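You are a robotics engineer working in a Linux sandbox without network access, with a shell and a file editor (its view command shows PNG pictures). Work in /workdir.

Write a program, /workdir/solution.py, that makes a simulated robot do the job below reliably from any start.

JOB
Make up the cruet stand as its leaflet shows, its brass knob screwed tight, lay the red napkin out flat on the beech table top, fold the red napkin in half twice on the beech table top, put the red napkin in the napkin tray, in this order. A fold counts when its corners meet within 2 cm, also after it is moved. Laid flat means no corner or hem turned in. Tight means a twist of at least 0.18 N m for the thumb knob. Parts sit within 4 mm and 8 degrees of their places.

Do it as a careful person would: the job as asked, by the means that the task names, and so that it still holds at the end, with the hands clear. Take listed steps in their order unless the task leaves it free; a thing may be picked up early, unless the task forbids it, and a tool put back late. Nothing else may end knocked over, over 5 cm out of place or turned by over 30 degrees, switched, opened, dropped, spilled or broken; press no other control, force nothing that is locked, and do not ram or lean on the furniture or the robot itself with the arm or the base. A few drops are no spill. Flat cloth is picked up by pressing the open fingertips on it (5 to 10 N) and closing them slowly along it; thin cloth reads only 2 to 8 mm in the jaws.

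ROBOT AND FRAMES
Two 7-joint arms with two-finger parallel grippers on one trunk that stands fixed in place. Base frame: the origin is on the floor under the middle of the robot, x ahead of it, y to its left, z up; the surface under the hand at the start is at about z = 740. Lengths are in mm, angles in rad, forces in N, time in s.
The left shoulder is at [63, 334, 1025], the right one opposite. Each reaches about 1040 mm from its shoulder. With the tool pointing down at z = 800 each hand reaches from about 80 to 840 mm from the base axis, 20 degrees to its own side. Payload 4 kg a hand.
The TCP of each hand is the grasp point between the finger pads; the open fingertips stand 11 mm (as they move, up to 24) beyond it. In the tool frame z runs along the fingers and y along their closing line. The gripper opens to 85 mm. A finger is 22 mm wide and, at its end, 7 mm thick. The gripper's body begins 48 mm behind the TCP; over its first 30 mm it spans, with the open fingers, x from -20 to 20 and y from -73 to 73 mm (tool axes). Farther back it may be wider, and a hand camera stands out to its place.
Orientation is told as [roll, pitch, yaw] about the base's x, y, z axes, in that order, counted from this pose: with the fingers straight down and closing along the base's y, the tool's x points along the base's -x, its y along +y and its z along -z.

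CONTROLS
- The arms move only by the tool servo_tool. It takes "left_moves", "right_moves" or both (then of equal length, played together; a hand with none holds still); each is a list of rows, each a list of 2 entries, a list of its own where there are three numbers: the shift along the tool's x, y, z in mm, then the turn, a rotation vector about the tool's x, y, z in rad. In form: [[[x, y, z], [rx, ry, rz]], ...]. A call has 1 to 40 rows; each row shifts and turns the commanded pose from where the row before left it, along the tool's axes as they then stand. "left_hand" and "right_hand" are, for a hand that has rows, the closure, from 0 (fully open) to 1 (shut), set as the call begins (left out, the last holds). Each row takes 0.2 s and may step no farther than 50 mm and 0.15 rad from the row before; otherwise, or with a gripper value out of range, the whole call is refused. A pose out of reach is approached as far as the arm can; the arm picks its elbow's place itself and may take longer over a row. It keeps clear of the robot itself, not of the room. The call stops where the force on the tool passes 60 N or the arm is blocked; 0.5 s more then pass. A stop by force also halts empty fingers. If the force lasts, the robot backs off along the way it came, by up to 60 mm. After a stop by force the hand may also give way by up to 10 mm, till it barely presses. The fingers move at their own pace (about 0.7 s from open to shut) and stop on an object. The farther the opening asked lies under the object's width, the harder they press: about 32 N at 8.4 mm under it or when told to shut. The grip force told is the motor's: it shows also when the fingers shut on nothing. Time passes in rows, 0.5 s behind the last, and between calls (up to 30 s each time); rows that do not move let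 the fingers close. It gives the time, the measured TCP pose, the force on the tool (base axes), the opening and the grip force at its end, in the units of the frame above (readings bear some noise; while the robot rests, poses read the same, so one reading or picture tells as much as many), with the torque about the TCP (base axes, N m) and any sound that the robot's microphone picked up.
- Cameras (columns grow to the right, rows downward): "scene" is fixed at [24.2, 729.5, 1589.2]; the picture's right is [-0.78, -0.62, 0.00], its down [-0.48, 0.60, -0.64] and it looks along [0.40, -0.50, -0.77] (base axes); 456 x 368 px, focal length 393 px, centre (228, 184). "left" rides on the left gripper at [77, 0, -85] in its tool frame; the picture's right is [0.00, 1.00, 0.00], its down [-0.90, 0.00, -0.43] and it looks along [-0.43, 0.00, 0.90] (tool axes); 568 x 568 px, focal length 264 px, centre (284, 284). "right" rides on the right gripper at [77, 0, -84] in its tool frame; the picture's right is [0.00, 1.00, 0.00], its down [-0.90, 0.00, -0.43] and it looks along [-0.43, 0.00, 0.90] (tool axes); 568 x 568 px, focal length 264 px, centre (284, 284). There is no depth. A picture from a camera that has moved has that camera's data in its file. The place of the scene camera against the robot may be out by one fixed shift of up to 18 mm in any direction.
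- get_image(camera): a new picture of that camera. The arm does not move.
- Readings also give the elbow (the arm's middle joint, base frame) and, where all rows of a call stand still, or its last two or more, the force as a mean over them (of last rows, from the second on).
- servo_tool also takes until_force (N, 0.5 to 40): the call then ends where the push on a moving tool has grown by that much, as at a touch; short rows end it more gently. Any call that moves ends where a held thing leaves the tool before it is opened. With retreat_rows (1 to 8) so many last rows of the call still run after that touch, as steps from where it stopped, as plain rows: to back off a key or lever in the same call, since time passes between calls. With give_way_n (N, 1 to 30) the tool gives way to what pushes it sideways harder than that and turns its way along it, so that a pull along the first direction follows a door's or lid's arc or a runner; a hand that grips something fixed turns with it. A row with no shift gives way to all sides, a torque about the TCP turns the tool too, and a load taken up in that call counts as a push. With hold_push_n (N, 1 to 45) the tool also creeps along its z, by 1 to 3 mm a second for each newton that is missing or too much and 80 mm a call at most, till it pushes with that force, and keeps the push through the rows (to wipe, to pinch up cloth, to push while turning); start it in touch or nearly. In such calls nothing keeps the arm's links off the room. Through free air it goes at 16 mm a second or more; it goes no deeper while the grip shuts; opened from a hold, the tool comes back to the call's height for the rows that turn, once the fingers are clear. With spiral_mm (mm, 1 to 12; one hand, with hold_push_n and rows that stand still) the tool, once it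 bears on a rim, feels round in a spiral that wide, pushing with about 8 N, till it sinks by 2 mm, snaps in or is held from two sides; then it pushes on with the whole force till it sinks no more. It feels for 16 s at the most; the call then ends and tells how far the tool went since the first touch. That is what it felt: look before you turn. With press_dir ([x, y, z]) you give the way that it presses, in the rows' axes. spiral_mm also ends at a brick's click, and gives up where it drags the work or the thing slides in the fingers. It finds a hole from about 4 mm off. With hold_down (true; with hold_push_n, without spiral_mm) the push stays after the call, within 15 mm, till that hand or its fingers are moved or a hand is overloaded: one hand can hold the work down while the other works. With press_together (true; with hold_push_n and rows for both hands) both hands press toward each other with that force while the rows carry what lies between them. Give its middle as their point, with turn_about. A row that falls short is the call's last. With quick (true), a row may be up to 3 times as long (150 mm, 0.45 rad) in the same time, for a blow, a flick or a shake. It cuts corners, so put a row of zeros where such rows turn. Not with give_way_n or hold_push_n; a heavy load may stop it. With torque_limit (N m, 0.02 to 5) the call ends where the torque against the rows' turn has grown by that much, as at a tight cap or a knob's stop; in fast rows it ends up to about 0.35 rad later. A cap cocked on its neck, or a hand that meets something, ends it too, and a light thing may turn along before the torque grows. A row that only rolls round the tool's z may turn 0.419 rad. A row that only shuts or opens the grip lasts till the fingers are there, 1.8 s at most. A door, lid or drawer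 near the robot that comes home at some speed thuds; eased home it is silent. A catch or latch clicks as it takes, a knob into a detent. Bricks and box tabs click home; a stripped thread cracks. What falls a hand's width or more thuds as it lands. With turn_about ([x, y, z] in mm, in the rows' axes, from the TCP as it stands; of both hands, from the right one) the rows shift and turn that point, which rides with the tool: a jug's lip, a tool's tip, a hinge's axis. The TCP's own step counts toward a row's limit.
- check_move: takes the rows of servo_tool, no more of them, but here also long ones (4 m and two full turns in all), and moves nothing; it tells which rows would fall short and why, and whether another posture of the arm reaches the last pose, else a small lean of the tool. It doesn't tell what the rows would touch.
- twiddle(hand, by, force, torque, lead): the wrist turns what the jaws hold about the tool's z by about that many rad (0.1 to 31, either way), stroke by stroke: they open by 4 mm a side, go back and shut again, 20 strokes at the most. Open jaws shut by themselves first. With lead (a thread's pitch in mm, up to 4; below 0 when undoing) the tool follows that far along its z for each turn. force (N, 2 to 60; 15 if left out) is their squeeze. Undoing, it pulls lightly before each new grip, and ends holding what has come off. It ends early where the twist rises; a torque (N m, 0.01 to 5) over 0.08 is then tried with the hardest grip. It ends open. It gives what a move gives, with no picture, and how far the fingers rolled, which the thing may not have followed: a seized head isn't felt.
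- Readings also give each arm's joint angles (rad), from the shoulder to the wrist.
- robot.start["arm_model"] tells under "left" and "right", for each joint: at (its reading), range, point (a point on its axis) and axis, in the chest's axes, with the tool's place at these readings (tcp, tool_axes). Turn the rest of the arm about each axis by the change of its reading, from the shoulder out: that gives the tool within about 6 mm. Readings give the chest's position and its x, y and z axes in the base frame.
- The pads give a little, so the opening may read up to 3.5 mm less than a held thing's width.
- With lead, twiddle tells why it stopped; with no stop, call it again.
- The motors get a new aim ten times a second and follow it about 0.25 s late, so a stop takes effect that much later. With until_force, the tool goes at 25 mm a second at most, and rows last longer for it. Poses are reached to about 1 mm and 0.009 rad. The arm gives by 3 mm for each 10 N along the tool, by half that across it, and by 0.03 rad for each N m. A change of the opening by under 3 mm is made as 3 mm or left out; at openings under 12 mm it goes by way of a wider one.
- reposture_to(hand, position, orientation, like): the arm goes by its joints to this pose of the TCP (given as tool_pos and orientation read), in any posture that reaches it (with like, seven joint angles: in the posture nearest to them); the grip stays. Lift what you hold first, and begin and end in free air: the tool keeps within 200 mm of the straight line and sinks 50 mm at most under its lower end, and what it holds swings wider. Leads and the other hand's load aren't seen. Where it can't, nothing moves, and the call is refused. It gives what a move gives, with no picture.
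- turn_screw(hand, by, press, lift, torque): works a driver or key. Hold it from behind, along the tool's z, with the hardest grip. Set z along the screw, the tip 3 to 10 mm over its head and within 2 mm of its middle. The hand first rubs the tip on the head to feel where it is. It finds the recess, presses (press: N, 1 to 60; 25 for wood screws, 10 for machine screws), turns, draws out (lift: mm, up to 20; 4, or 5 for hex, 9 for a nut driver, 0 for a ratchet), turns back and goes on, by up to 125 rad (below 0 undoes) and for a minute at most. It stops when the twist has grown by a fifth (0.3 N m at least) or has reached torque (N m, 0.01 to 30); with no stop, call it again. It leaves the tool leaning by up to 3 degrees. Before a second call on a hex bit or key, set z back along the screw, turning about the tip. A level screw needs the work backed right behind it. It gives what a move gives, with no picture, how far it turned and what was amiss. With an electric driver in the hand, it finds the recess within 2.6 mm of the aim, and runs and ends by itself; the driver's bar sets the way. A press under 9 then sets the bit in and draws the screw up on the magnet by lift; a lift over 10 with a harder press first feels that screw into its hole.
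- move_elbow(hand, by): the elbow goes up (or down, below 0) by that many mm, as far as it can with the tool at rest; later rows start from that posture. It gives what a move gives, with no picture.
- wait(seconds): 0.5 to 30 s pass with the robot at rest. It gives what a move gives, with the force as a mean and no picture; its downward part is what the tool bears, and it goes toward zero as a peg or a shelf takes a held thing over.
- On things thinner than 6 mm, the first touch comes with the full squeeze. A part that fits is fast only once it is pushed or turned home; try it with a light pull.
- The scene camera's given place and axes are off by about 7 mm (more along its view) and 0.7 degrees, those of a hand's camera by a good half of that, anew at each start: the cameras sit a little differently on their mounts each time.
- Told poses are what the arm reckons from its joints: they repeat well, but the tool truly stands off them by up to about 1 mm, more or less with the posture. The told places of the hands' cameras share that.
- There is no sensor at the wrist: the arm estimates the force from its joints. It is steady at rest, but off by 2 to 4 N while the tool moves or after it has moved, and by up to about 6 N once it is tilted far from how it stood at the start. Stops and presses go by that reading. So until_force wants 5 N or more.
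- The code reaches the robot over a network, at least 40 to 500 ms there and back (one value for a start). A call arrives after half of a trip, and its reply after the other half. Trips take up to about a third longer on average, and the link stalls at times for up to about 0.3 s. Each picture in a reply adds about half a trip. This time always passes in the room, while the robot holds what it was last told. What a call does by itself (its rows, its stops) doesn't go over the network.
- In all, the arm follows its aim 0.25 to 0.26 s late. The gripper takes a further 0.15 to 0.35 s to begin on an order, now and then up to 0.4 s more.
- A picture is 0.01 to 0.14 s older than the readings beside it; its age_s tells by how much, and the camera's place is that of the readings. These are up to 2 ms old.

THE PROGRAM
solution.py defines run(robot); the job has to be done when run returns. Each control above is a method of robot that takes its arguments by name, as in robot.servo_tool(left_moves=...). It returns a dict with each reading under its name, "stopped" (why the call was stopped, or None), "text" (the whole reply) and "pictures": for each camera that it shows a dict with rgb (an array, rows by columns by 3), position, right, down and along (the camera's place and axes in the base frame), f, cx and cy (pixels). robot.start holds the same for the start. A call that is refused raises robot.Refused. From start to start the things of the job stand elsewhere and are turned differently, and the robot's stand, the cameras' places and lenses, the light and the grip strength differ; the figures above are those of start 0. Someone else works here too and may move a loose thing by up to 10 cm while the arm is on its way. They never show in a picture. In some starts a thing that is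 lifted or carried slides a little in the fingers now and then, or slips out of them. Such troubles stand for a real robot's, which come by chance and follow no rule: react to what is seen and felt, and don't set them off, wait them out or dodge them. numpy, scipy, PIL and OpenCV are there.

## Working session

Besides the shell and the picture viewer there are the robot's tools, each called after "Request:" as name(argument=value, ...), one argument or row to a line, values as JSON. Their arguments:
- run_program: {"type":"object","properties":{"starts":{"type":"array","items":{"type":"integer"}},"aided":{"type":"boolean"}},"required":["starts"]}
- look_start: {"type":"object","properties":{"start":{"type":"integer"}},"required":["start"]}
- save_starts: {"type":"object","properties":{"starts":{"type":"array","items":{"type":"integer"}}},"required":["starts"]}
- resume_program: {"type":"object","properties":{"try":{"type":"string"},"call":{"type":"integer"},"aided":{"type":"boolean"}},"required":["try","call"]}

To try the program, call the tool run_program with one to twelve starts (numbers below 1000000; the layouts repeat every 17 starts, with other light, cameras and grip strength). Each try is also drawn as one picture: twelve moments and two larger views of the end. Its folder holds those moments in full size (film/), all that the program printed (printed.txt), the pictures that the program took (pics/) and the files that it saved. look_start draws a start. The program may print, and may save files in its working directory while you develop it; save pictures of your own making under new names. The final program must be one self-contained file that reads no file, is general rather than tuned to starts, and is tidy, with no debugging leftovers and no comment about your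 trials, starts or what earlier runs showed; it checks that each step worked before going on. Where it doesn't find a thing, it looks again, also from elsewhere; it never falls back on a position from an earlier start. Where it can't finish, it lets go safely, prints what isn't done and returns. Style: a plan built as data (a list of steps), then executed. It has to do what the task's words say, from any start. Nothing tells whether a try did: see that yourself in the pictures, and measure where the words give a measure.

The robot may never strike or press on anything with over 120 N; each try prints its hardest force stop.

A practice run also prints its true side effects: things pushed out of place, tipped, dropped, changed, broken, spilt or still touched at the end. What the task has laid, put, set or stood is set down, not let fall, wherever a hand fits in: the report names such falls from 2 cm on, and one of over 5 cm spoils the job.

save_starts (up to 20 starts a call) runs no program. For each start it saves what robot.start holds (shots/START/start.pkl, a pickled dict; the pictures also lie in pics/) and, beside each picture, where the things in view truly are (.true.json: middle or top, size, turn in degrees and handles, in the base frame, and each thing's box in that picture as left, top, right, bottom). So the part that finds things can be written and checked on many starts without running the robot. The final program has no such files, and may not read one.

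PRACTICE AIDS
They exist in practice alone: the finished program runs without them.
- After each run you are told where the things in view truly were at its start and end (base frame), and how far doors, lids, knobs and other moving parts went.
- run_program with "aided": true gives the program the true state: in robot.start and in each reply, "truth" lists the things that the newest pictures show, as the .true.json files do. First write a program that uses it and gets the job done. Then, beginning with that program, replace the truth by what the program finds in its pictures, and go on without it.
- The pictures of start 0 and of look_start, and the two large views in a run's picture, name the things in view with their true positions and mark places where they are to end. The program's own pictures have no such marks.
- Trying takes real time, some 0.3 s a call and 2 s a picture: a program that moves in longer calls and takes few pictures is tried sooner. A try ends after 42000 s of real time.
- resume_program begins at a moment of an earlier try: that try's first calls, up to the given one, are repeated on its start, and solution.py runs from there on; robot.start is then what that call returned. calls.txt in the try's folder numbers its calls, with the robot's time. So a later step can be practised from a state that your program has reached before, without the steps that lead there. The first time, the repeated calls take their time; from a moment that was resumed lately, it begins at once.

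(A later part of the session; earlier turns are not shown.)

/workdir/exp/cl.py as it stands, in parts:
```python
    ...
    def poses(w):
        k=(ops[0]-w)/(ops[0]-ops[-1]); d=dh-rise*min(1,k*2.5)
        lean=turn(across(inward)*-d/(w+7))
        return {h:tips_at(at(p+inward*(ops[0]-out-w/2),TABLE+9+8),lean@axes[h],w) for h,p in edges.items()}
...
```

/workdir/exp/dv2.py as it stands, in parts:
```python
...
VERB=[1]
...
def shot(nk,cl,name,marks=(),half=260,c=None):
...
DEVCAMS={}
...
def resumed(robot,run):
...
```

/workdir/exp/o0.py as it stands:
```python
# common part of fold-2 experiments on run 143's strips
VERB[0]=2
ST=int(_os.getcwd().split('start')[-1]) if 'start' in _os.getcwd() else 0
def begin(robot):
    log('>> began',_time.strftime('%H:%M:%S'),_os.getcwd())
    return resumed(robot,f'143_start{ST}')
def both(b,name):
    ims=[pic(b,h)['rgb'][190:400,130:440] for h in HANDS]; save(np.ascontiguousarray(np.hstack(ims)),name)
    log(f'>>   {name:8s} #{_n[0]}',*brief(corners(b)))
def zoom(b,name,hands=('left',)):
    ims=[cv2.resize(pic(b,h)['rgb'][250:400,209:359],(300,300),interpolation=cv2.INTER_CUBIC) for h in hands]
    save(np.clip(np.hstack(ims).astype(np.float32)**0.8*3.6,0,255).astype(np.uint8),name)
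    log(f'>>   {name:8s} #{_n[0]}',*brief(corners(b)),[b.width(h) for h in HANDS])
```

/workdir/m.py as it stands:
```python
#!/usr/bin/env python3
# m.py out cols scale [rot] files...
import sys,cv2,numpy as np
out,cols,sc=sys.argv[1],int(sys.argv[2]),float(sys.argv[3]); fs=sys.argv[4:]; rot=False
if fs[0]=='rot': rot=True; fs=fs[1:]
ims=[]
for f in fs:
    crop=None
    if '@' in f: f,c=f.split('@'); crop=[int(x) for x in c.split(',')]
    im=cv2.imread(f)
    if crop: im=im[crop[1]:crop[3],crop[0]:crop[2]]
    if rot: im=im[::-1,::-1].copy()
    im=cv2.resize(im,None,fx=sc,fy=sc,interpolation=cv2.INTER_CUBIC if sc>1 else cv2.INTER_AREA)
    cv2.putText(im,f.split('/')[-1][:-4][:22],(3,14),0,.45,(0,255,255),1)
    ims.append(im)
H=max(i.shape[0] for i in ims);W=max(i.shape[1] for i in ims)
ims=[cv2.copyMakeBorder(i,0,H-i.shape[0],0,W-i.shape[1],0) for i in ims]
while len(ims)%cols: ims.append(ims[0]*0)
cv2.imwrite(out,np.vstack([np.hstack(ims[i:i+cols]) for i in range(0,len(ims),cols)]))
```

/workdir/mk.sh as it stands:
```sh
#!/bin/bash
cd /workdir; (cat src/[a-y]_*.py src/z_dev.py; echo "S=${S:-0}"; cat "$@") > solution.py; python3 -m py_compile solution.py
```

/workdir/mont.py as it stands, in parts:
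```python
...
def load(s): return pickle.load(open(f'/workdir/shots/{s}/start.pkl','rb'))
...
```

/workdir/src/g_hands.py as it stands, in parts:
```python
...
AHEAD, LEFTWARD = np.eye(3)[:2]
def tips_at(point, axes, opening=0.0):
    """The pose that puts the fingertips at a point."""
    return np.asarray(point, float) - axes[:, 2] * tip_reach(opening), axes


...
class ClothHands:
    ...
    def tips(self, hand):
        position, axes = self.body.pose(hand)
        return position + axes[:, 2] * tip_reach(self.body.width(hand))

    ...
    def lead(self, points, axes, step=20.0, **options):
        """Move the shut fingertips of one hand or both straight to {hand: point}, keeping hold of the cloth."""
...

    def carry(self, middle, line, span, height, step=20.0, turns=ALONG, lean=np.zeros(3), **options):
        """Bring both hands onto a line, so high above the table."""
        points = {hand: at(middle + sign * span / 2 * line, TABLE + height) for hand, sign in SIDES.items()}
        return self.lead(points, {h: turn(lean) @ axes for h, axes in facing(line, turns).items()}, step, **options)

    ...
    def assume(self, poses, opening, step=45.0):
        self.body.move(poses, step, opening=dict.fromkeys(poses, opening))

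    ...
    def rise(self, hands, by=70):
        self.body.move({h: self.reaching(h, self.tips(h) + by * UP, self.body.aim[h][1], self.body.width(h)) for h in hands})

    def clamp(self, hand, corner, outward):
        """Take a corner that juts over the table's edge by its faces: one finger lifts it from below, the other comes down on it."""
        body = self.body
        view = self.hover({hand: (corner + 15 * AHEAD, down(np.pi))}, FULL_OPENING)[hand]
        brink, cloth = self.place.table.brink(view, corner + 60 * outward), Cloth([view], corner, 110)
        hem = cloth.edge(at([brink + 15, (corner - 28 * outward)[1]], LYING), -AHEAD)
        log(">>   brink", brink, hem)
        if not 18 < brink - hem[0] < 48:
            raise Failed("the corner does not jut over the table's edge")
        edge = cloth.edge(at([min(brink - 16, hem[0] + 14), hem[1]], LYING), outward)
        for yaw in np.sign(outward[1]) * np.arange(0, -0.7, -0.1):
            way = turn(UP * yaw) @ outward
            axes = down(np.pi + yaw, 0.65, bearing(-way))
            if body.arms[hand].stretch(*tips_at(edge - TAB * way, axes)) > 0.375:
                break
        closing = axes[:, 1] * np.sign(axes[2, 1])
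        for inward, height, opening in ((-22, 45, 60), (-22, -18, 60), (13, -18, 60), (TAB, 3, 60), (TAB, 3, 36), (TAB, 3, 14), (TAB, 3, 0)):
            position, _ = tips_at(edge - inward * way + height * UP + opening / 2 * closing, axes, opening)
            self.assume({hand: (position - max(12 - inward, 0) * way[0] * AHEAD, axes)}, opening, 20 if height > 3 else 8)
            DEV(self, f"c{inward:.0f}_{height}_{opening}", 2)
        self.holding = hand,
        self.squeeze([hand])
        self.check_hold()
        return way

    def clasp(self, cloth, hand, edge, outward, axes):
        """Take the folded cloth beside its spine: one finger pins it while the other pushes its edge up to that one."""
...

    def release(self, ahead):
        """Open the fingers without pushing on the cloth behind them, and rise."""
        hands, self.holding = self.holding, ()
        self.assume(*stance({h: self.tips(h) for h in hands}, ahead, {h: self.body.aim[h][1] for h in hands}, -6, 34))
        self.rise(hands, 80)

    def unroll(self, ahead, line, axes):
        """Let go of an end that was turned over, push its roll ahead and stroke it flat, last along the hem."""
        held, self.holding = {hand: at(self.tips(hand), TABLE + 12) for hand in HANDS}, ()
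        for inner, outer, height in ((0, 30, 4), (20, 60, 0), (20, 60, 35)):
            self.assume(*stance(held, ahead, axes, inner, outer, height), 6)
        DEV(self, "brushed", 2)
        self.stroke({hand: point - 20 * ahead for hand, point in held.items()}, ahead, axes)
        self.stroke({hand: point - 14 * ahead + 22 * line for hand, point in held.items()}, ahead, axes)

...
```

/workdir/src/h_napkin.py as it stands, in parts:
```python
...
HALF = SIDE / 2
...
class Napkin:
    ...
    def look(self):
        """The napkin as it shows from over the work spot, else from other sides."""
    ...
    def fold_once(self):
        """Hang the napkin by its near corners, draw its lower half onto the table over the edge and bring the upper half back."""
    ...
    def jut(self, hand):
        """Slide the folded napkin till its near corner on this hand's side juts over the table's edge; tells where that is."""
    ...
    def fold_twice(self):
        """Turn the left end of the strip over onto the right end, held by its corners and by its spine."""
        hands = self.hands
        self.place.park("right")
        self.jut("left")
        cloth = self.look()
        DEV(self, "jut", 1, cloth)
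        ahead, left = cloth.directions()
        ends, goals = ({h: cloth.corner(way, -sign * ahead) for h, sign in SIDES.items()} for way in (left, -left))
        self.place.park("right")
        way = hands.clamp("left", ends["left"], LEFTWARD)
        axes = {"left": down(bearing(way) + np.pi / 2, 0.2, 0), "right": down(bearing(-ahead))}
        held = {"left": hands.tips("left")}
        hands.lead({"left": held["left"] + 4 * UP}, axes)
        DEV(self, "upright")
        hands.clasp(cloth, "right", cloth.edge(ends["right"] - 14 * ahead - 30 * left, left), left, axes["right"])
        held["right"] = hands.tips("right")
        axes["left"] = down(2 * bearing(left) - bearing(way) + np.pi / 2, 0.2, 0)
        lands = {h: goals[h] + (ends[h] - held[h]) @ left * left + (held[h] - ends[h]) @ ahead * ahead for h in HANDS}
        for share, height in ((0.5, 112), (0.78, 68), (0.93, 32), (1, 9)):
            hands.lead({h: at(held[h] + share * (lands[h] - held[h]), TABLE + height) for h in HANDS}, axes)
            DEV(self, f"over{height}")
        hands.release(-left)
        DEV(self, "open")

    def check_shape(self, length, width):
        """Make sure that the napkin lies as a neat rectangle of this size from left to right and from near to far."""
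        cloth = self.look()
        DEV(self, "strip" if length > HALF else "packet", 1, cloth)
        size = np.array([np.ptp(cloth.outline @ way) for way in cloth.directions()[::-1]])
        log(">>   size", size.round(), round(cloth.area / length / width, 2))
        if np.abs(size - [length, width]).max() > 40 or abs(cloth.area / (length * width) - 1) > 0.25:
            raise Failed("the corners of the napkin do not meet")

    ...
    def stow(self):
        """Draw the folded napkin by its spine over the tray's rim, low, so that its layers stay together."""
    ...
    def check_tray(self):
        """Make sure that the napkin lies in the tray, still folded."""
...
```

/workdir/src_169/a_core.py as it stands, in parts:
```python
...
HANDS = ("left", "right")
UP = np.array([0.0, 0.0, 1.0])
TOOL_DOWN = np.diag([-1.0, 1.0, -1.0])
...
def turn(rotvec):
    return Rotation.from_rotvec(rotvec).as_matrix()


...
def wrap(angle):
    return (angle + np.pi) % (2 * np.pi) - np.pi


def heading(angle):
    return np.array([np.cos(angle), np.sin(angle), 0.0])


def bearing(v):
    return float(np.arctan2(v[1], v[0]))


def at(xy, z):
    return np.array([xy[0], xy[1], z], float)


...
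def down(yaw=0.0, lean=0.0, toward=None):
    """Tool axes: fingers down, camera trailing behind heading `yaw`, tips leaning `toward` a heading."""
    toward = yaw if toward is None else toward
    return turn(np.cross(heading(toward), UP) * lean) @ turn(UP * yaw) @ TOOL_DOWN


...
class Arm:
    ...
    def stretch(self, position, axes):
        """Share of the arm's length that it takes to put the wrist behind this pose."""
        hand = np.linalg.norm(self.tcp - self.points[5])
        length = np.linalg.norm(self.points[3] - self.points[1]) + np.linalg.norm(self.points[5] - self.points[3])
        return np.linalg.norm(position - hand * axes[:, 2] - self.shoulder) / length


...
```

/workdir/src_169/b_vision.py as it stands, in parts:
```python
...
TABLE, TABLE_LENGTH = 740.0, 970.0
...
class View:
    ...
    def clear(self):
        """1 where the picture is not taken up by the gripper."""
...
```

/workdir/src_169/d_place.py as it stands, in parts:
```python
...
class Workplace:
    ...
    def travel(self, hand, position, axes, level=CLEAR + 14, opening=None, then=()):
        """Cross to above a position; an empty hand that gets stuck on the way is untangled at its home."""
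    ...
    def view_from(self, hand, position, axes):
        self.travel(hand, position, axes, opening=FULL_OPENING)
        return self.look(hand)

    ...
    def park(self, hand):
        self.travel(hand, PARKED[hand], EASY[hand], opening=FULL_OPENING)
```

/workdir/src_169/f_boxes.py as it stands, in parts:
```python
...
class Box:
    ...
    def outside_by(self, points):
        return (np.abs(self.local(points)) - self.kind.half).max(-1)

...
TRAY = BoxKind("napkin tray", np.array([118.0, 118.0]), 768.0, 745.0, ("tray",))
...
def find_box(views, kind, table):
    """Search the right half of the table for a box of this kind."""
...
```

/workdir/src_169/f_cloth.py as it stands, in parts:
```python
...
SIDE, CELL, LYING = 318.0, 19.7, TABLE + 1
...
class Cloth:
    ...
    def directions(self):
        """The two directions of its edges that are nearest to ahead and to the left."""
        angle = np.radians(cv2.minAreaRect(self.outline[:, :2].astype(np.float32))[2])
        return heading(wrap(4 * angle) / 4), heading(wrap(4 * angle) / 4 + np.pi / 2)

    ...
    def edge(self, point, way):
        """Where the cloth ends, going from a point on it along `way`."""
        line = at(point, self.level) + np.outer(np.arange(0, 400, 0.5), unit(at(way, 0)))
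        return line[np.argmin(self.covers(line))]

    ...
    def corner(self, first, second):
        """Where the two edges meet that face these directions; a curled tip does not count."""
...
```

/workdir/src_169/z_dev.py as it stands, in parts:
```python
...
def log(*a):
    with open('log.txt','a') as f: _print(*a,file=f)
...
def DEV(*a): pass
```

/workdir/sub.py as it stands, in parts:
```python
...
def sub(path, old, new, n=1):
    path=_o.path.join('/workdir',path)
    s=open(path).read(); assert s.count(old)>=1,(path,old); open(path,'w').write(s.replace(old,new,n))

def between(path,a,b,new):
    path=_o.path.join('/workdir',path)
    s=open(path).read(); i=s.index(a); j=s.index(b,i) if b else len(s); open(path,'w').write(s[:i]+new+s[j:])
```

```bash
cd /workdir && cat > /tmp/e.py <<'EOF'
exec(open('/workdir/sub.py').read())
between('src/h_napkin.py','''        way = hands.clamp("left", ends["left"], LEFTWARD)''','''    def check_shape''','''        way, far = hands.clamp("left", ends["left"], LEFTWARD), down(bearing(-ahead), 0.14)
        hands.clasp(cloth, "right", cloth.edge(ends["right"] - 14 * ahead - 30 * left, left), left, far)
        held, yaws = {h: hands.tips(h) for h in HANDS}, (bearing(way), 2 * bearing(left) - bearing(way))
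        lands = {h: goals[h] + (ends[h] - held[h]) @ left * left + (held[h] - ends[h]) @ ahead * ahead for h in HANDS}
        for share, height in ((0.1, 35), (0.22, 65), (0.36, 92), (0.5, 112), (0.78, 68), (0.93, 32), (1, 10)):
            near = down(np.interp(share, [0.3, 0.9], yaws) + np.pi / 2, np.interp(share, [0, 1], [0.65, -0.3]), -np.pi / 2)
            hands.lead_close({h: at(held[h] + share * (lands[h] - held[h]), TABLE + height) for h in HANDS},
                             {"left": near, "right": far})
            DEV(self, f"over{height}")
        hands.release(-left)
        DEV(self, "open")

''')
sub('src/g_hands.py','''    def carry(self,''','''    def lead_close(self, points, axes):
        """Lead the hands close by the robot, their wrists tipped forward as far as the elbows need."""
        for lean in np.arange(0, 0.5, 0.04):
            tipped = {hand: turn(LEFTWARD * lean) @ axes[hand] for hand in points}
            if all(self.body.arms[h].stretch(*tips_at(point, tipped[h])) > CRAMPED for h, point in points.items()):
                break
        self.lead(points, tipped)

    def carry(self,''')
sub('src/g_hands.py','> 0.375:','> CRAMPED:')
sub('src/g_hands.py','ALONG = ','CRAMPED = 0.375  # the least share of its length to which an arm folds up\nALONG = ')
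between('src/g_hands.py','''    def release(self''','''    def unroll''','''    def release(self, ahead):
        """Open the fingers without pushing on the cloth behind or under them, and rise."""
        hands, self.holding, poses = self.holding, (), {}
        for hand in hands:
            axes = self.body.aim[hand][1]
            poses[hand] = tips_at(self.tips(hand) + 16 * ahead + 20 * abs(axes[2, 1]) * UP, axes, 40)
        self.assume(poses, 40, 6)
        DEV(self, "released", 2)
        self.rise(hands, 80)

''')
EOF
python3 /tmp/e.py; cat sub.py; python3 - <<'EOF'
import pickle,cv2,numpy as np
src=''.join(open(f'/workdir/src/{n}.py').read() for n in ('a_core','b_vision','c_things'))
exec(src)
f=open('/workdir/runs/172_start91/data.pkl','rb'); D=[]
while True:
    try: D.append(pickle.load(f))
    except EOFError: break
ims=[cv2.imdecode(d['pic']['png'],1)[:,:,::-1] for d in D if d['n'] in (59,75)]
cv2.imwrite('/workdir/v/a.png',np.hstack(ims))
EOF
grep -n "class View" -B45 -A50 src/b_vision.py
```

```text
import os as _o
def sub(path, old, new, n=1):
    path=_o.path.join('/workdir',path)
    s=open(path).read(); assert s.count(old)>=1,(path,old); open(path,'w').write(s.replace(old,new,n))

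def between(path,a,b,new):
    path=_o.path.join('/workdir',path)
    s=open(path).read(); i=s.index(a); j=s.index(b,i) if b else len(s); open(path,'w').write(s[:i]+new+s[j:])
33-    return ndimage.map_coordinates(image, [pixels[..., 1], pixels[..., 0]], order=1, cval=outside)
34-
35-
36-def mesh(xs, ys, z):
37-    return np.stack(np.broadcast_arrays(np.asarray(xs, float)[:, None], np.asarray(ys, float)[None], float(z)), -1)
38-
39-
40-def ring(count):
41-    angles = np.arange(count) * 2 * np.pi / count
42-    return np.stack([np.cos(angles), np.sin(angles), 0 * angles], 1)
43-
44-
45-def hand_boxes(opening):
46-    """The gripper as boxes (lowest corner, highest corner) in the tool frame."""
47-    gap, tip = opening / 2, tip_reach(opening)
48-    finger = [((-11, gap, tip - 8), (11, gap + 7.5, tip)), ((-11, gap, tip - 30), (11, gap + 12, tip - 8)),
49-              ((-14, gap, tip - 48), (14, gap + 22, tip - 30))]
50-    mirrored = [((low[0], -high[1], low[2]), (high[0], -low[1], high[2])) for low, high in finger]
51-    wide = 62 + 0.13 * opening
52-    rest = [((-20, -wide + 14, -48), (20, -gap, tip - 48)), ((-20, gap, -48), (20, wide - 14, tip - 48)),
53-            ((-20, -wide, -78), (20, wide, -48)), ((-44, -wide, -110), (44, wide, -78)),
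54-            ((-48, -48, -300), (48, 48, -110)), ((40, -26, -125), (100, 26, -70))]
55-    return np.array(finger + mirrored + rest, float)
56-
57-
58-def clearance(position, axes, opening, cloud):
59-    """The least distance between the gripper in this pose and a cloud of points."""
60-    boxes, local = hand_boxes(opening), (cloud - position) @ axes
61-    gaps = np.maximum(np.maximum(boxes[:, :1] - local, local - boxes[:, 1:]), 0)
62-    return float(np.linalg.norm(gaps, axis=2).min())
63-
64-
65-def droop(axes, opening):
66-    """How far the gripper's lowest corner hangs under the TCP."""
67-    return float(-(hand_boxes(opening) * axes[2]).min(1).sum(1).min())
68-
69-
70-class Eye:
71-    """What has been learnt about a hand camera: how it sits on its mount and how it renders beech."""
72-
73-    def __init__(self):
74-        self.mount = np.zeros(6)
75-        self.beech = None
76-
77-
78:class View:
79-    """One picture from a hand camera."""
80-
81-    def __init__(self, picture, eye, tool, opening):
82-        self.eye, self.tool, self.opening = eye, tool, opening
83-        self.focal, self.middle = picture["f"], np.array([picture["cx"], picture["cy"]]) - 0.5
84-        axes = np.array([picture["right"], picture["down"], picture["along"]], float).T
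85-        self.told = np.array(picture["position"], float), Rotation.from_matrix(axes).as_matrix()
86-        rgb = np.asarray(picture["rgb"], np.float32)
87-        self.light = np.log(rgb.mean(2) + 10)
88-        logs = np.log(cv2.GaussianBlur(rgb, (0, 0), 0.6) + 6)
89-        self.logs = np.dstack([logs.mean(2), logs[..., 0] - logs[..., 1], logs[..., 1] - logs[..., 2]])
90-        self.channels = np.array([self.light, 1.5 * self.logs[..., 1], self.logs[..., 2]])
91-        self.cache = {}
92-
93-    def camera(self, mount=None):
94-        mount = self.eye.mount if mount is None else mount
95-        return self.told[0] + self.told[1] @ mount[:3], self.told[1] @ turn(mount[3:])
96-
97-    def project(self, points, mount=None):
98-        position, axes = self.camera(mount)
99-        local = (points - position) @ axes
100-        return local[..., :2] / np.maximum(local[..., 2:], 1.0) * self.focal + self.middle
101-
102-    def from_tool(self, points):
103-        return self.tool[0] + np.asarray(points, float) @ self.tool[1].T
104-
105-    def clear(self):
106-        """1 where the picture is not taken up by the gripper."""
107-        if "clear" not in self.cache:
108-            mask = self.cache["clear"] = np.ones(self.light.shape, np.float32)
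109-            for low, high in hand_boxes(self.opening)[:-2]:
110-                corners = np.array(list(itertools.product(*zip(low - 1.5, high + 1.5))))
111-                corners[:, 0] = np.minimum(corners[:, 0], 30)
112-                pixels = np.clip(self.project(self.from_tool(corners)), -2000, 2000)
113-                cv2.fillConvexPoly(mask, cv2.convexHull(pixels.astype(np.int32)), 0)
114-            mask[int(0.8 * len(mask)):] = 0
115-        return self.cache["clear"]
116-
117-    def colours(self):
118-        """Log brightness, red/green and green/blue, counted from the beech top's."""
119-        if "colours" not in self.cache:
120-            colours = self.cache["colours"] = self.logs - self.eye.beech
121-            beech = (np.abs(colours) < [0.9, 0.04, 0.06]).all(2) & (self.clear() > 0)
122-            if beech.sum() > 5000:
123-                colours[..., 0] -= np.median(colours[beech, 0])
124-        return self.cache["colours"]
125-
126-    def tint(self, name):
127-        """From -1 where a pixel surely lacks this tint to 1 where it has it; 0 behind the gripper."""
128-        if name not in self.cache:
```

View /workdir/v/a.png

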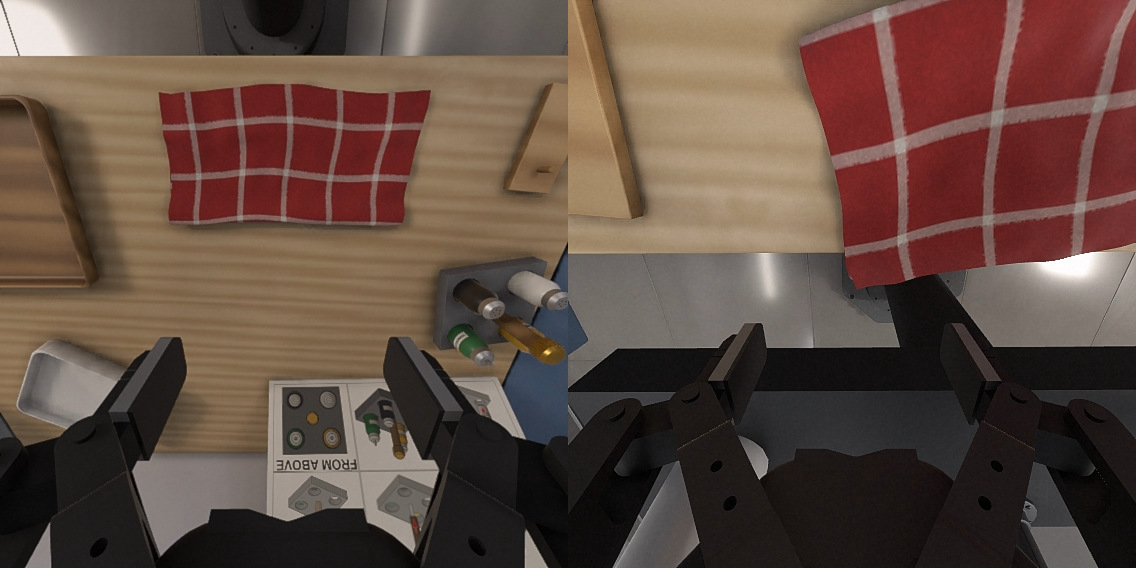

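```bash
cd /workdir && cat > /tmp/e.py <<'EOF'
exec(open('/workdir/sub.py').read())
between('src/h_napkin.py','''    def stow(self):''','''    def check_tray''','''    def stow(self):
        """Draw the folded napkin by all four corners over the tray's rim, low, so that its layers stay together."""
        hands, hand = self.hands, "right"
        if self.tray.outside_by(self.cloth.outline).max() < 0:
            return
        tray = self.tray = find_box([self.place.view_from(hand, at(self.tray.middle, 1040), TOOL_DOWN)], TRAY, self.place.table)
        way = hands.clamp(hand, self.jut(hand), -LEFTWARD)
        start, yaw = hands.tips(hand), wrap(4 * tray.angle) / 4
        ahead, right = heading(yaw), heading(yaw - np.pi / 2)
        stops = [(start + [10, -10, 45], 0.6), (start + [90, -40, 70], 0.55)]
        stops += [(tray.middle + back * -ahead + aside * right + height * UP, lean)
                  for back, aside, height, lean in ((-40, -60, 110, 0.5), (0, 0, 95, 0.5), (45, 38, 50, 0.4), (68, 58, 16, 0.25))]
        for point, lean in stops:
            hands.lead_close({hand: point}, {hand: down(bearing(way) - np.pi / 2, lean, bearing(-way))})
            DEV(self, "drag", 2)
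        hands.release(way)

''')
EOF
python3 /tmp/e.py; sed -n 1,65p src/f_boxes.py | head -40
cat > exp/e1.py <<'EOF'
def run(robot):
    nk,b=resumed(robot,f'169_start{ST}'); log('>> began',_time.strftime('%H:%M:%S'),nk.place.table.front); hs=nk.hands
    VERB[0]=2; DEVCAMS.clear(); DEVCAMS.update(clasped='r',over10='lr',over32='l',released='lr',open='lr',over112='s',drag='sr'); DEVCAMS.update({'c25_3_0':'lr'})
    cl=nk.look()
    ov=nk.overhang; nk.overhang=lambda *a:ov(*a) or 12
    if cl.area>0.7*SIDE**2: nk.fold_once(); nk.check_shape(SIDE,HALF)
    nk.fold_twice(); shot(nk,nk.look(),'packet',(),130,nk.cloth.middle); nk.stow(); nk.check_tray()
EOF
./mk.sh exp/dv2.py exp/o0.py exp/e1.py
```

```text
# ---------------------------------------------------------------- the napkin tray and the linen basket

class Box:
    """An open box on the table: the middle of its floor, its heading, and its half sizes along and across that."""

    def __init__(self, kind, middle, angle):
        self.kind, self.middle, self.angle = kind, at(middle, kind.floor), angle
        self.axes = turn(UP * angle)

    def local(self, points):
        return ((points - self.middle) @ self.axes)[..., :2]

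    def point(self, local, z):
        return at(self.middle + self.axes[:, :2] @ local, z)

    def outside_by(self, points):
        return (np.abs(self.local(points)) - self.kind.half).max(-1)

    def cloud(self):
        """Points along the rim."""
        corners = np.array([self.point(self.kind.half * s, self.kind.rim) for s in ((1, 1), (-1, 1), (-1, -1), (1, -1))])
        return np.vstack([np.linspace(corners[index - 1], corners[index], 50) for index in range(4)])

    def edges(self, view, like):
        """The silhouette in a view: the foot of each wall that faces the camera, the rim of the others."""
        points, tangents = [], []
        for index, sign in itertools.product((0, 1), (1, -1)):
            facing = sign * like.local(view.camera()[0])[index] > self.kind.half[index]
            reach = self.kind.half[1 - index] - 25
            middle = at(self.middle + sign * self.kind.half[index] * self.axes[:, index], TABLE if facing else self.kind.rim)
            points.append(middle + np.outer(np.linspace(-reach, reach, 14), self.axes[:, 1 - index]))
            tangents.append(np.tile(self.axes[:, 1 - index], (14, 1)))
        return view.contour(np.vstack(points), np.vstack(tangents), coloured=True)


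BoxKind = collections.namedtuple("BoxKind", "name half rim floor tints")
TRAY = BoxKind("napkin tray", np.array([118.0, 118.0]), 768.0, 745.0, ("tray",))
BASKET = BoxKind("linen basket", np.array([85.0, 120.0]), 776.0, 755.0, ("white", "grey", "red"))
```

Request:
resume_program(
  try="169_start91",
  call=338,
  aided=true,
)

```text
start 91: the program crashed; ended at 1012 s after 96 calls; force stops 0; side effects: tt napkin is still touched; picture: runs/173_start91/film.png
truly, at the start (base frame, mm): cruet stand middle [614.0, 238.0, 803.0], turned -89.0 degrees; handle post middle [415.0, 352.0, 796.0], turned -95.0 degrees; salt shaker middle [335.0, 126.0, 778.0], turned -148.0 degrees; pepper shaker middle [453.0, 258.0, 778.0], turned 80.0 degrees; sesame oil cruet middle [471.0, 168.0, 784.0], turned 32.0 degrees; rice vinegar cruet middle [530.0, 38.0, 784.0], turned -152.0 degrees; thumb knob middle [401.0, 398.0, 751.0], turned -5.0 degrees; red napkin middle [812.0, -315.0, 770.0], its own corners [[823.0, -186.0, 759.0], [705.0, -331.0, 756.0], [821.0, -448.0, 757.0], [915.0, -295.0, 757.0]], 32% lying open; beech table top top [648.0, -50.0, 740.0], turned -90.0 degrees; napkin tray top [458.0, -370.0, 745.0], turned -90.0 degrees; napkin tray middle [458.0, -370.0, 754.0], turned -90.0 degrees; peg board middle [385.0, 355.0, 755.0], turned -95.0 degrees; linen basket middle [810.0, -315.0, 758.0], turned -123.0 degrees
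truly, at the end (base frame, mm): cruet stand middle [612.0, 343.0, 803.0], turned -81.0 degrees; handle post middle [612.0, 344.0, 810.0], turned -82.0 degrees; salt shaker middle [566.0, 375.0, 790.0], turned 138.0 degrees; pepper shaker middle [579.0, 298.0, 790.0], turned 134.0 degrees; sesame oil cruet middle [644.0, 388.0, 796.0], turned -94.0 degrees; rice vinegar cruet middle [657.0, 310.0, 796.0], turned -8.0 degrees; thumb knob middle [612.0, 343.0, 865.0], turned 70.0 degrees; red napkin middle [373.0, 42.0, 744.0], its own corners [[272.0, 181.0, 760.0], [273.0, 183.0, 763.0], [328.0, -120.0, 744.0], [335.0, -125.0, 741.0]], 50% lying open; beech table top top [648.0, -50.0, 740.0], turned -90.0 degrees; napkin tray top [458.0, -370.0, 745.0], turned -90.0 degrees; peg board middle [385.0, 355.0, 755.0], turned -95.0 degrees
Traceback (most recent call last):
  File "solution.py", line 2516, in run
    nk.fold_twice(); shot(nk,nk.look(),'packet',(),130,nk.cloth.middle); nk.stow(); nk.check_tray()
    ~~~~~~~~~~~~~^^
  File "solution.py", line 2240, in fold_twice
    hands.clasp(cloth, "right", cloth.edge(ends["right"] - 14 * ahead - 30 * left, left), left, far)
    ~~~~~~~~~~~^^^^^^^^^^^^^^^^^^^^^^^^^^^^^^^^^^^^^^^^^^^^^^^^^^^^^^^^^^^^^^^^^^^^^^^^^^^^^^^^^^^^^
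  File "solution.py", line 1894, in clasp
    self.check_hold()
    ~~~~~~~~~~~~~~~^^
  File "solution.py", line 1728, in check_hold
    raise Failed(f"the napkin is not in the {hand} hand")
<run_path>.Failed: the napkin is not in the right hand
```

```bash
cd /workdir; tail -28 runs/173_start91/log.txt | cut -c1-230; ls runs/173_start91; cat > lp.py <<'EOF'
import pickle,cv2,numpy as np,sys,glob
f=open(glob.glob(f'/workdir/runs/{sys.argv[1]}*/data.pkl')[0],'rb'); D=[]
while True:
    try: D.append(pickle.load(f))
    except EOFError: break
want=[int(a) for a in sys.argv[2:]]
ims=[cv2.resize(cv2.imdecode(d['pic']['png'],1)[:,:,::-1],(568,568)) for d in ([D[i] for i in want] if want[0]<0 else [d for d in D if d['n'] in want])]
cv2.imwrite('/workdir/v/a.png',np.hstack(ims))
EOF
python3 lp.py 173 -3 -1
```

```text
#75   pic scene [[273.0, 190.0, 728.0], [268.0, 187.0, 738.0], [333.0, -121.0, 743.0], [335.0, -125.0, 741.0]] 0.51
>>   c-22_-18_60 #75 01 [273, 190, 728] [-5, -3, 10] 32 [335, -125, 741] [-2, 4, 2] tips [([272, 189, 741], 60.0), ([401, -419, 1067], 85.1)]
#76 983.7 servo L5 [275.3, 166.0, 755.2] [0.65, 0.0, 2.84] q[2.4, 0.1, 0.1, 0.3] F[2, 0, 0] w60.0 g0.1  [3s] 
#77   pic scene [[272.0, 182.0, 728.0], [267.0, 180.0, 738.0], [333.0, -121.0, 743.0], [335.0, -125.0, 741.0]] 0.51
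>>   c13_-18_60 #77 01 [272, 182, 728] [-5, -2, 10] 32 [335, -125, 741] [-2, 4, 2] tips [([272, 155, 740], 60.0), ([402, -419, 1067], 85.1)]
#78 985.7 servo L4 [271.4, 155.2, 776.9] [0.65, 0.0, 2.84] q[2.4, 0.0, 0.1, 0.2] F[3, -2, 1] w60.0 g0.1  [5s] 
#79   pic scene [[270.0, 174.0, 762.0], [272.0, 169.0, 774.0], [333.0, -121.0, 743.0], [335.0, -125.0, 741.0]] 0.51
>>   c25_3_60 #79 01 [270, 174, 762] [2, -5, 12] 32 [335, -125, 741] [-2, 4, 2] tips [([268, 145, 762], 60.0), ([402, -419, 1067], 85.1)]
#80 987.9 servo L2 [275.4, 166.4, 772.8] [0.65, 0.0, 2.84] q[2.4, 0.1, 0.2, 0.3] F[1, -4, 1] w36.1 g0.2  [5s] 
#81   pic scene [[270.0, 174.0, 763.0], [273.0, 169.0, 775.0], [333.0, -121.0, 743.0], [335.0, -125.0, 741.0]] 0.51
>>   c25_3_36 #81 01 [270, 174, 763] [3, -5, 12] 32 [335, -125, 741] [-2, 4, 2] tips [([272, 153, 755], 36.1), ([402, -419, 1067], 85.1)]
#82 990.1 servo L2 [278.8, 175.7, 766.7] [0.65, 0.0, 2.84] q[2.4, 0.1, 0.2, 0.3] F[1, -2, 0] w14.0 g0.1  [6s] 
#83   pic scene [[273.0, 170.0, 767.0], [274.0, 173.0, 773.0], [333.0, -121.0, 743.0], [335.0, -125.0, 741.0]] 0.51
>>   c25_3_14 #83 01 [273, 170, 767] [1, 3, 6] 32 [335, -125, 741] [-2, 4, 2] tips [([275, 162, 748], 14.0), ([402, -419, 1067], 85.1)]
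#84 992.0 servo L1 [279.7, 181.3, 763.0] [0.65, 0.0, 2.84] q[2.4, 0.1, 0.2, 0.3] F[1, -2, 1] w2.1 g25.5  [6s] 
#85   pic left [[272.0, 181.0, 760.0], [273.0, 183.0, 764.0], [329.0, -120.0, 744.0], [335.0, -125.0, 741.0]] 0.51
#86   pic right [[272.0, 181.0, 760.0], [273.0, 183.0, 764.0], [329.0, -120.0, 744.0], [335.0, -125.0, 741.0]] 0.51
>>   c25_3_0  #86 01 [272, 181, 760] [1, 2, 4] 32 [335, -125, 741] [-6, 5, 3] tips [([276, 167, 744], 2.1), ([402, -419, 1067], 85.1)]
#87 998.4 servo R17 [409.6, 199.9, 902.4] [-0.0, -0.14, -2.94] q[0.7, -0.4, 1.6, -0.6] F[-1, 0, -1] w39.1 g0.1  [18s] 
#88 999.6 servo R2 [411.9, 201.1, 833.6] [-0.0, -0.14, -2.94] q[0.8, -0.4, 1.4, -0.6] F[-1, -1, 0] w39.1 g0.1  [5s] 
#89   pic right [[272.0, 181.0, 760.0], [273.0, 183.0, 764.0], [329.0, -120.0, 744.0], [335.0, -125.0, 741.0]] 0.51
#90 1001.6 servo R3 [405.4, 200.0, 773.0] [0.04, -0.14, -2.95] q[0.8, -0.4, 1.3, -0.6] F[2, 0, 1] w39.1 g0.1  [7s] 
#91 1002.7 servo R1 [404.6, 200.2, 772.9] [0.04, -0.14, -2.95] q[0.8, -0.4, 1.3, -0.6] F[3, 0, 1] w39.1 g0.4  [3s] 
#92 1004.9 servo R7 [405.1, 200.2, 769.9] [0.04, -0.15, -2.95] q[0.8, -0.4, 1.3, -0.6] F[3, 0, 6] w39.1 g0.0  [9s] 
#93 1006.8 servo R3 [405.5, 195.9, 769.2] [0.05, -0.14, -2.95] q[0.8, -0.4, 1.3, -0.6] F[3, 0, 6] w31.3 g0.1  [8s] 
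#94 1008.1 servo R3 [404.9, 193.7, 769.0] [0.07, -0.14, -2.95] q[0.8, -0.4, 1.4, -0.6] F[3, 1, 6] w23.2 g0.1  [6s] 
#95 1010.1 servo R3 [405.9, 190.0, 768.6] [0.09, -0.14, -2.96] q[0.8, -0.4, 1.4, -0.6] F[2, 1, 6] w15.2 g0.0  [10s] 
#96 1012.3 servo R7 [405.4, 184.5, 766.3] [0.09, -0.13, -2.96] q[0.9, -0.4, 1.3, -0.6] F[-1, 0, 3] w0.0 g21.5  [12s] 
calls.txt
data.pkl
film
film.png
log.txt
pics
printed.txt
s01_strip.png
s02_jut.png
s03_c25_3_0l.png
s04_c25_3_0r.png
solution.py
state.pkl
```

View /workdir/v/a.png

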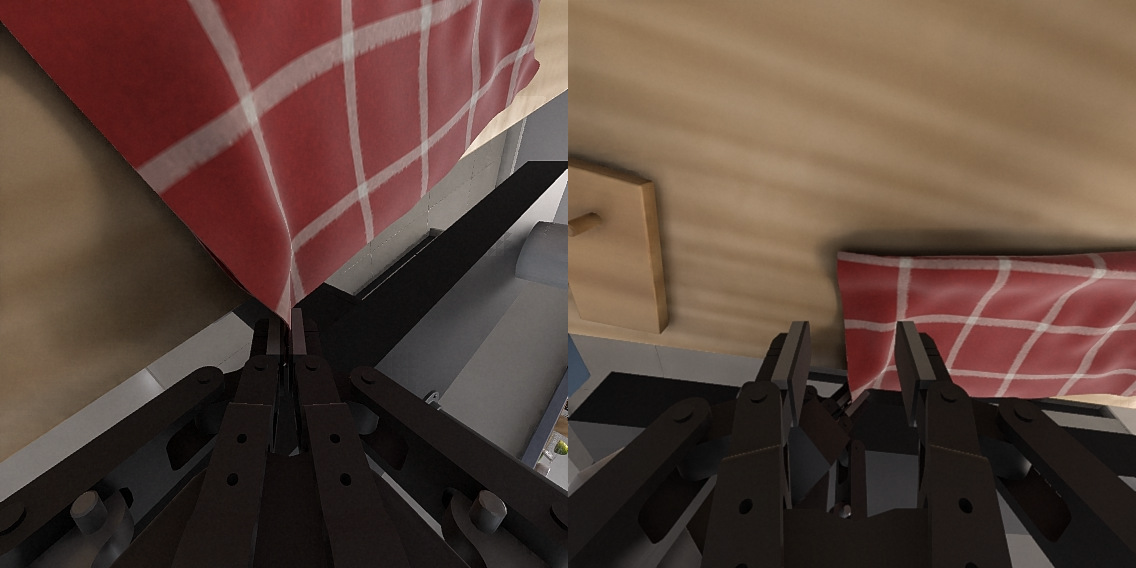

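```bash
cd /workdir && cat > exp/e2.py <<'EOF'
def fold_single(self):
    hands = self.hands
    self.place.park("right")
    self.jut("left")
    cloth = self.look()
    DEV(self, "jut", 1, cloth)
    ahead, left = cloth.directions()
    end, goal = (cloth.corner(way, -ahead) for way in (left, -left))
    self.place.travel("right", at(cloth.middle+[190,-90,0],930), down(np.pi-0.3,0.35), opening=85)
    way = hands.clamp("left", end, LEFTWARD)
    held, yaws = hands.tips("left"), (bearing(way), 2 * bearing(left) - bearing(way))
    land = goal + (end - held) @ left * left + (held - end) @ ahead * ahead
    log('>>  land',end.round(),held.round(),goal.round(),land.round())
    for share, height in ((0.05, 40), (0.15, 75), (0.32, 106), (0.5, 118), (0.68,104), (0.84, 70), (0.95, 34), (1, 10)):
        near = down(np.interp(share, [0.1, 0.9], yaws) + np.pi / 2, np.interp(share, [0, 0.4,0.85], [0.65, 0,-0.6]), -np.pi / 2)
        hands.lead_close({"left": at(held + share * (land - held), TABLE + height)}, {"left": near})
        DEV(self, "over")
    hands.release(-left)
    DEV(self, "open")
def run(robot):
    nk,b=resumed(robot,f'169_start{ST}'); log('>> began',_time.strftime('%H:%M:%S'),nk.place.table.front); hs=nk.hands
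    VERB[0]=1; DEVCAMS.clear(); DEVCAMS.update(over='r',released='r',open='r',drag='s')
    cl=nk.look()
    ov=nk.overhang; nk.overhang=lambda *a:ov(*a) or 12
    if cl.area>0.7*SIDE**2: nk.fold_once(); nk.check_shape(SIDE,HALF)
    fold_single(nk); shot(nk,nk.look(),'packet',(),130,nk.cloth.middle); VERB[0]=2; DEVCAMS.update({'c25_3_0':'r'}); nk.stow(); nk.check_tray()
EOF
./mk.sh exp/dv2.py exp/o0.py exp/e2.py
```

```text
(no output)
```

Request:
resume_program(
  try="172_start91",
  call=397,
  aided=true,
)

```text
start 91: the program crashed; ended at 1021 s after 47 calls; force stops 0; side effects: none; picture: runs/174_start91/film.png
truly, at the start (base frame, mm): cruet stand middle [614.0, 238.0, 803.0], turned -89.0 degrees; handle post middle [415.0, 352.0, 796.0], turned -95.0 degrees; salt shaker middle [335.0, 126.0, 778.0], turned -148.0 degrees; pepper shaker middle [453.0, 258.0, 778.0], turned 80.0 degrees; sesame oil cruet middle [471.0, 168.0, 784.0], turned 32.0 degrees; rice vinegar cruet middle [530.0, 38.0, 784.0], turned -152.0 degrees; thumb knob middle [401.0, 398.0, 751.0], turned -5.0 degrees; red napkin middle [812.0, -315.0, 770.0], its own corners [[823.0, -186.0, 759.0], [705.0, -331.0, 756.0], [821.0, -448.0, 757.0], [915.0, -295.0, 757.0]], 32% lying open; beech table top top [648.0, -50.0, 740.0], turned -90.0 degrees; napkin tray top [458.0, -370.0, 745.0], turned -90.0 degrees; napkin tray middle [458.0, -370.0, 754.0], turned -90.0 degrees; peg board middle [385.0, 355.0, 755.0], turned -95.0 degrees; linen basket middle [810.0, -315.0, 758.0], turned -123.0 degrees
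truly, at the end (base frame, mm): cruet stand middle [612.0, 343.0, 803.0], turned -81.0 degrees; handle post middle [612.0, 344.0, 810.0], turned -82.0 degrees; salt shaker middle [566.0, 375.0, 790.0], turned 138.0 degrees; pepper shaker middle [579.0, 298.0, 790.0], turned 134.0 degrees; sesame oil cruet middle [644.0, 388.0, 796.0], turned -94.0 degrees; rice vinegar cruet middle [657.0, 310.0, 796.0], turned -8.0 degrees; thumb knob middle [612.0, 343.0, 865.0], turned 70.0 degrees; red napkin middle [383.0, -20.0, 747.0], its own corners [[336.0, -113.0, 754.0], [341.0, -103.0, 743.0], [336.0, -122.0, 742.0], [337.0, -121.0, 741.0]], 27% lying open; beech table top top [648.0, -50.0, 740.0], turned -90.0 degrees; napkin tray top [458.0, -370.0, 745.0], turned -90.0 degrees; napkin tray middle [458.0, -370.0, 754.0], turned -90.0 degrees; leaflet middle [868.0, 214.0, 873.0], turned -89.0 degrees; linen basket middle [811.0, -315.0, 758.0], turned -123.0 degrees
Traceback (most recent call last):
  File "solution.py", line 2535, in run
    fold_single(nk); shot(nk,nk.look(),'packet',(),130,nk.cloth.middle); VERB[0]=2; DEVCAMS.update({'c25_3_0':'r'}); nk.stow(); nk.check_tray()
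                             ~~~~~~~^^
  File "solution.py", line 1969, in look
    self.hands.part()
    ~~~~~~~~~~~~~~~^^
  File "solution.py", line 1924, in part
    body.move({h: (p, body.leaning(h, p, body.aim[h][1], 0.985)) for h, p in goals.items()})
    ~~~~~~~~~^^^^^^^^^^^^^^^^^^^^^^^^^^^^^^^^^^^^^^^^^^^^^^^^^^^^^^^^^^^^^^^^^^^^^^^^^^^^^^^
  File "solution.py", line 235, in move
    return self.play({h: glide(self.aim[h], g, count, spins[h]) for h, g in goals.items()}, **options)
           ~~~~~~~~~^^^^^^^^^^^^^^^^^^^^^^^^^^^^^^^^^^^^^^^^^^^^^^^^^^^^^^^^^^^^^^^^^^^^^^^^^^^^^^^^^^
  File "solution.py", line 196, in play
    raise OutOfReach(f"the {hand} hand cannot reach {np.round(aim_p)}")
<run_path>.OutOfReach: the left hand cannot reach [ 314. -133.  910.]
```

```bash
cd /workdir; grep -E ">>|!!|reach" runs/174_start91/log.txt | cut -c1-170; python3 m.py v/a.png 6 0.5 runs/174_start91/s*.png
```

```text
>> began 23:26:57 300.0
>> jut call 15 t 972.8 open 0.52 area 0.473 01 [275, 195, 731] [-1, -3, 12] 32 [335, -119, 741] [0, 1, 1]
>>   brink 298.5 [275.         167.14745334 741.        ]
>>   c-22_45_60
>>   c-22_-18_60
>>   c13_-18_60
>>   c25_3_60
>>   c25_3_36
>>   c25_3_14
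>>   c25_3_0
>>  land [274. 195. 741.] [276. 172. 743.] [ 338. -119.  741.] [332. -97. 741.]
>>   over     #28 01 [294, 170, 804] [5, -15, 6] 32 [335, -118, 741] [-1, 0, 1] tips [([279, 158, 779], 1.2), ([563, -41, 919], 85.1)]
>>   over     #30 01 [298, 140, 841] [8, -13, 0] 32 [335, -119, 741] [-1, 1, 0] tips [([285, 131, 814], 1.2), ([562, -41, 919], 85.1)]
>>   over     #32 10 [313, 75, 864] [-7, 13, 10] 32 [336, -120, 741] [-1, 1, 0] tips [([295, 85, 845], 1.2), ([562, -41, 919], 85.1)]
>>   over     #34 10 [324, 21, 869] [-9, 13, 16] 32 [336, -120, 741] [-1, 1, 0] tips [([305, 37, 856], 1.2), ([563, -41, 919], 85.1)]
>>   over     #36 10 [334, -29, 849] [-9, 10, 21] 32 [336, -120, 741] [-1, 1, 0] tips [([314, -12, 842], 1.2), ([563, -41, 919], 85.1)]
>>   over     #38 10 [327, -86, 767] [6, 21, 68] 32 [336, -120, 741] [-1, 1, 0] tips [([324, -54, 808], 1.2), ([562, -41, 919], 85.1)]
>>   over     #40 order 3210 [336, -121, 741] [[-1, 1, 0], [4, 22, 6], [1, 26, 59]] SPREAD 64 26 tips [([328, -84, 773], 1.2), ([563, -41, 919], 85.1)]
>>   over     #42 order 3210 [336, -121, 741] [[-1, 0, 0], [5, 19, 4], [4, 13, 35]] SPREAD 37 19 tips [([331, -97, 750], 1.2), ([563, -41, 919], 85.1)]
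>>   released #44 order 3210 [337, -121, 741] [[-1, -1, 1], [4, 18, 2], [-1, 8, 13]] SPREAD 19 19 tips [([333, -114, 759], 40.5), ([563, -41, 919], 85.1)]
#45 1019.1 servo L2 [332.5, -126.5, 848.9] [-0.5, 0.35, -2.58] q[0.7, 0.7, 1.9, -2.0] F[-2, 1, 2] w40.5 g0.1  [2s] {'left hand out of reach, approached as far as the arm 
>>   open     #46 order 3210 [337, -121, 741] [[-1, -1, 1], [4, 18, 2], [-1, 8, 13]] SPREAD 19 19 tips [([333, -114, 831], 40.5), ([563, -41, 919], 85.1)]
#47 1020.7 servo L2 [332.3, -126.3, 848.7] [-0.5, 0.35, -2.58] q[0.7, 0.7, 1.9, -2.0] F[-2, 1, 2] w40.5 g0.1 R2 [566.1, -42.0, 929.6] [-0.0, -0.35, 2.84] q[0.7, -0.2, 1.7
```

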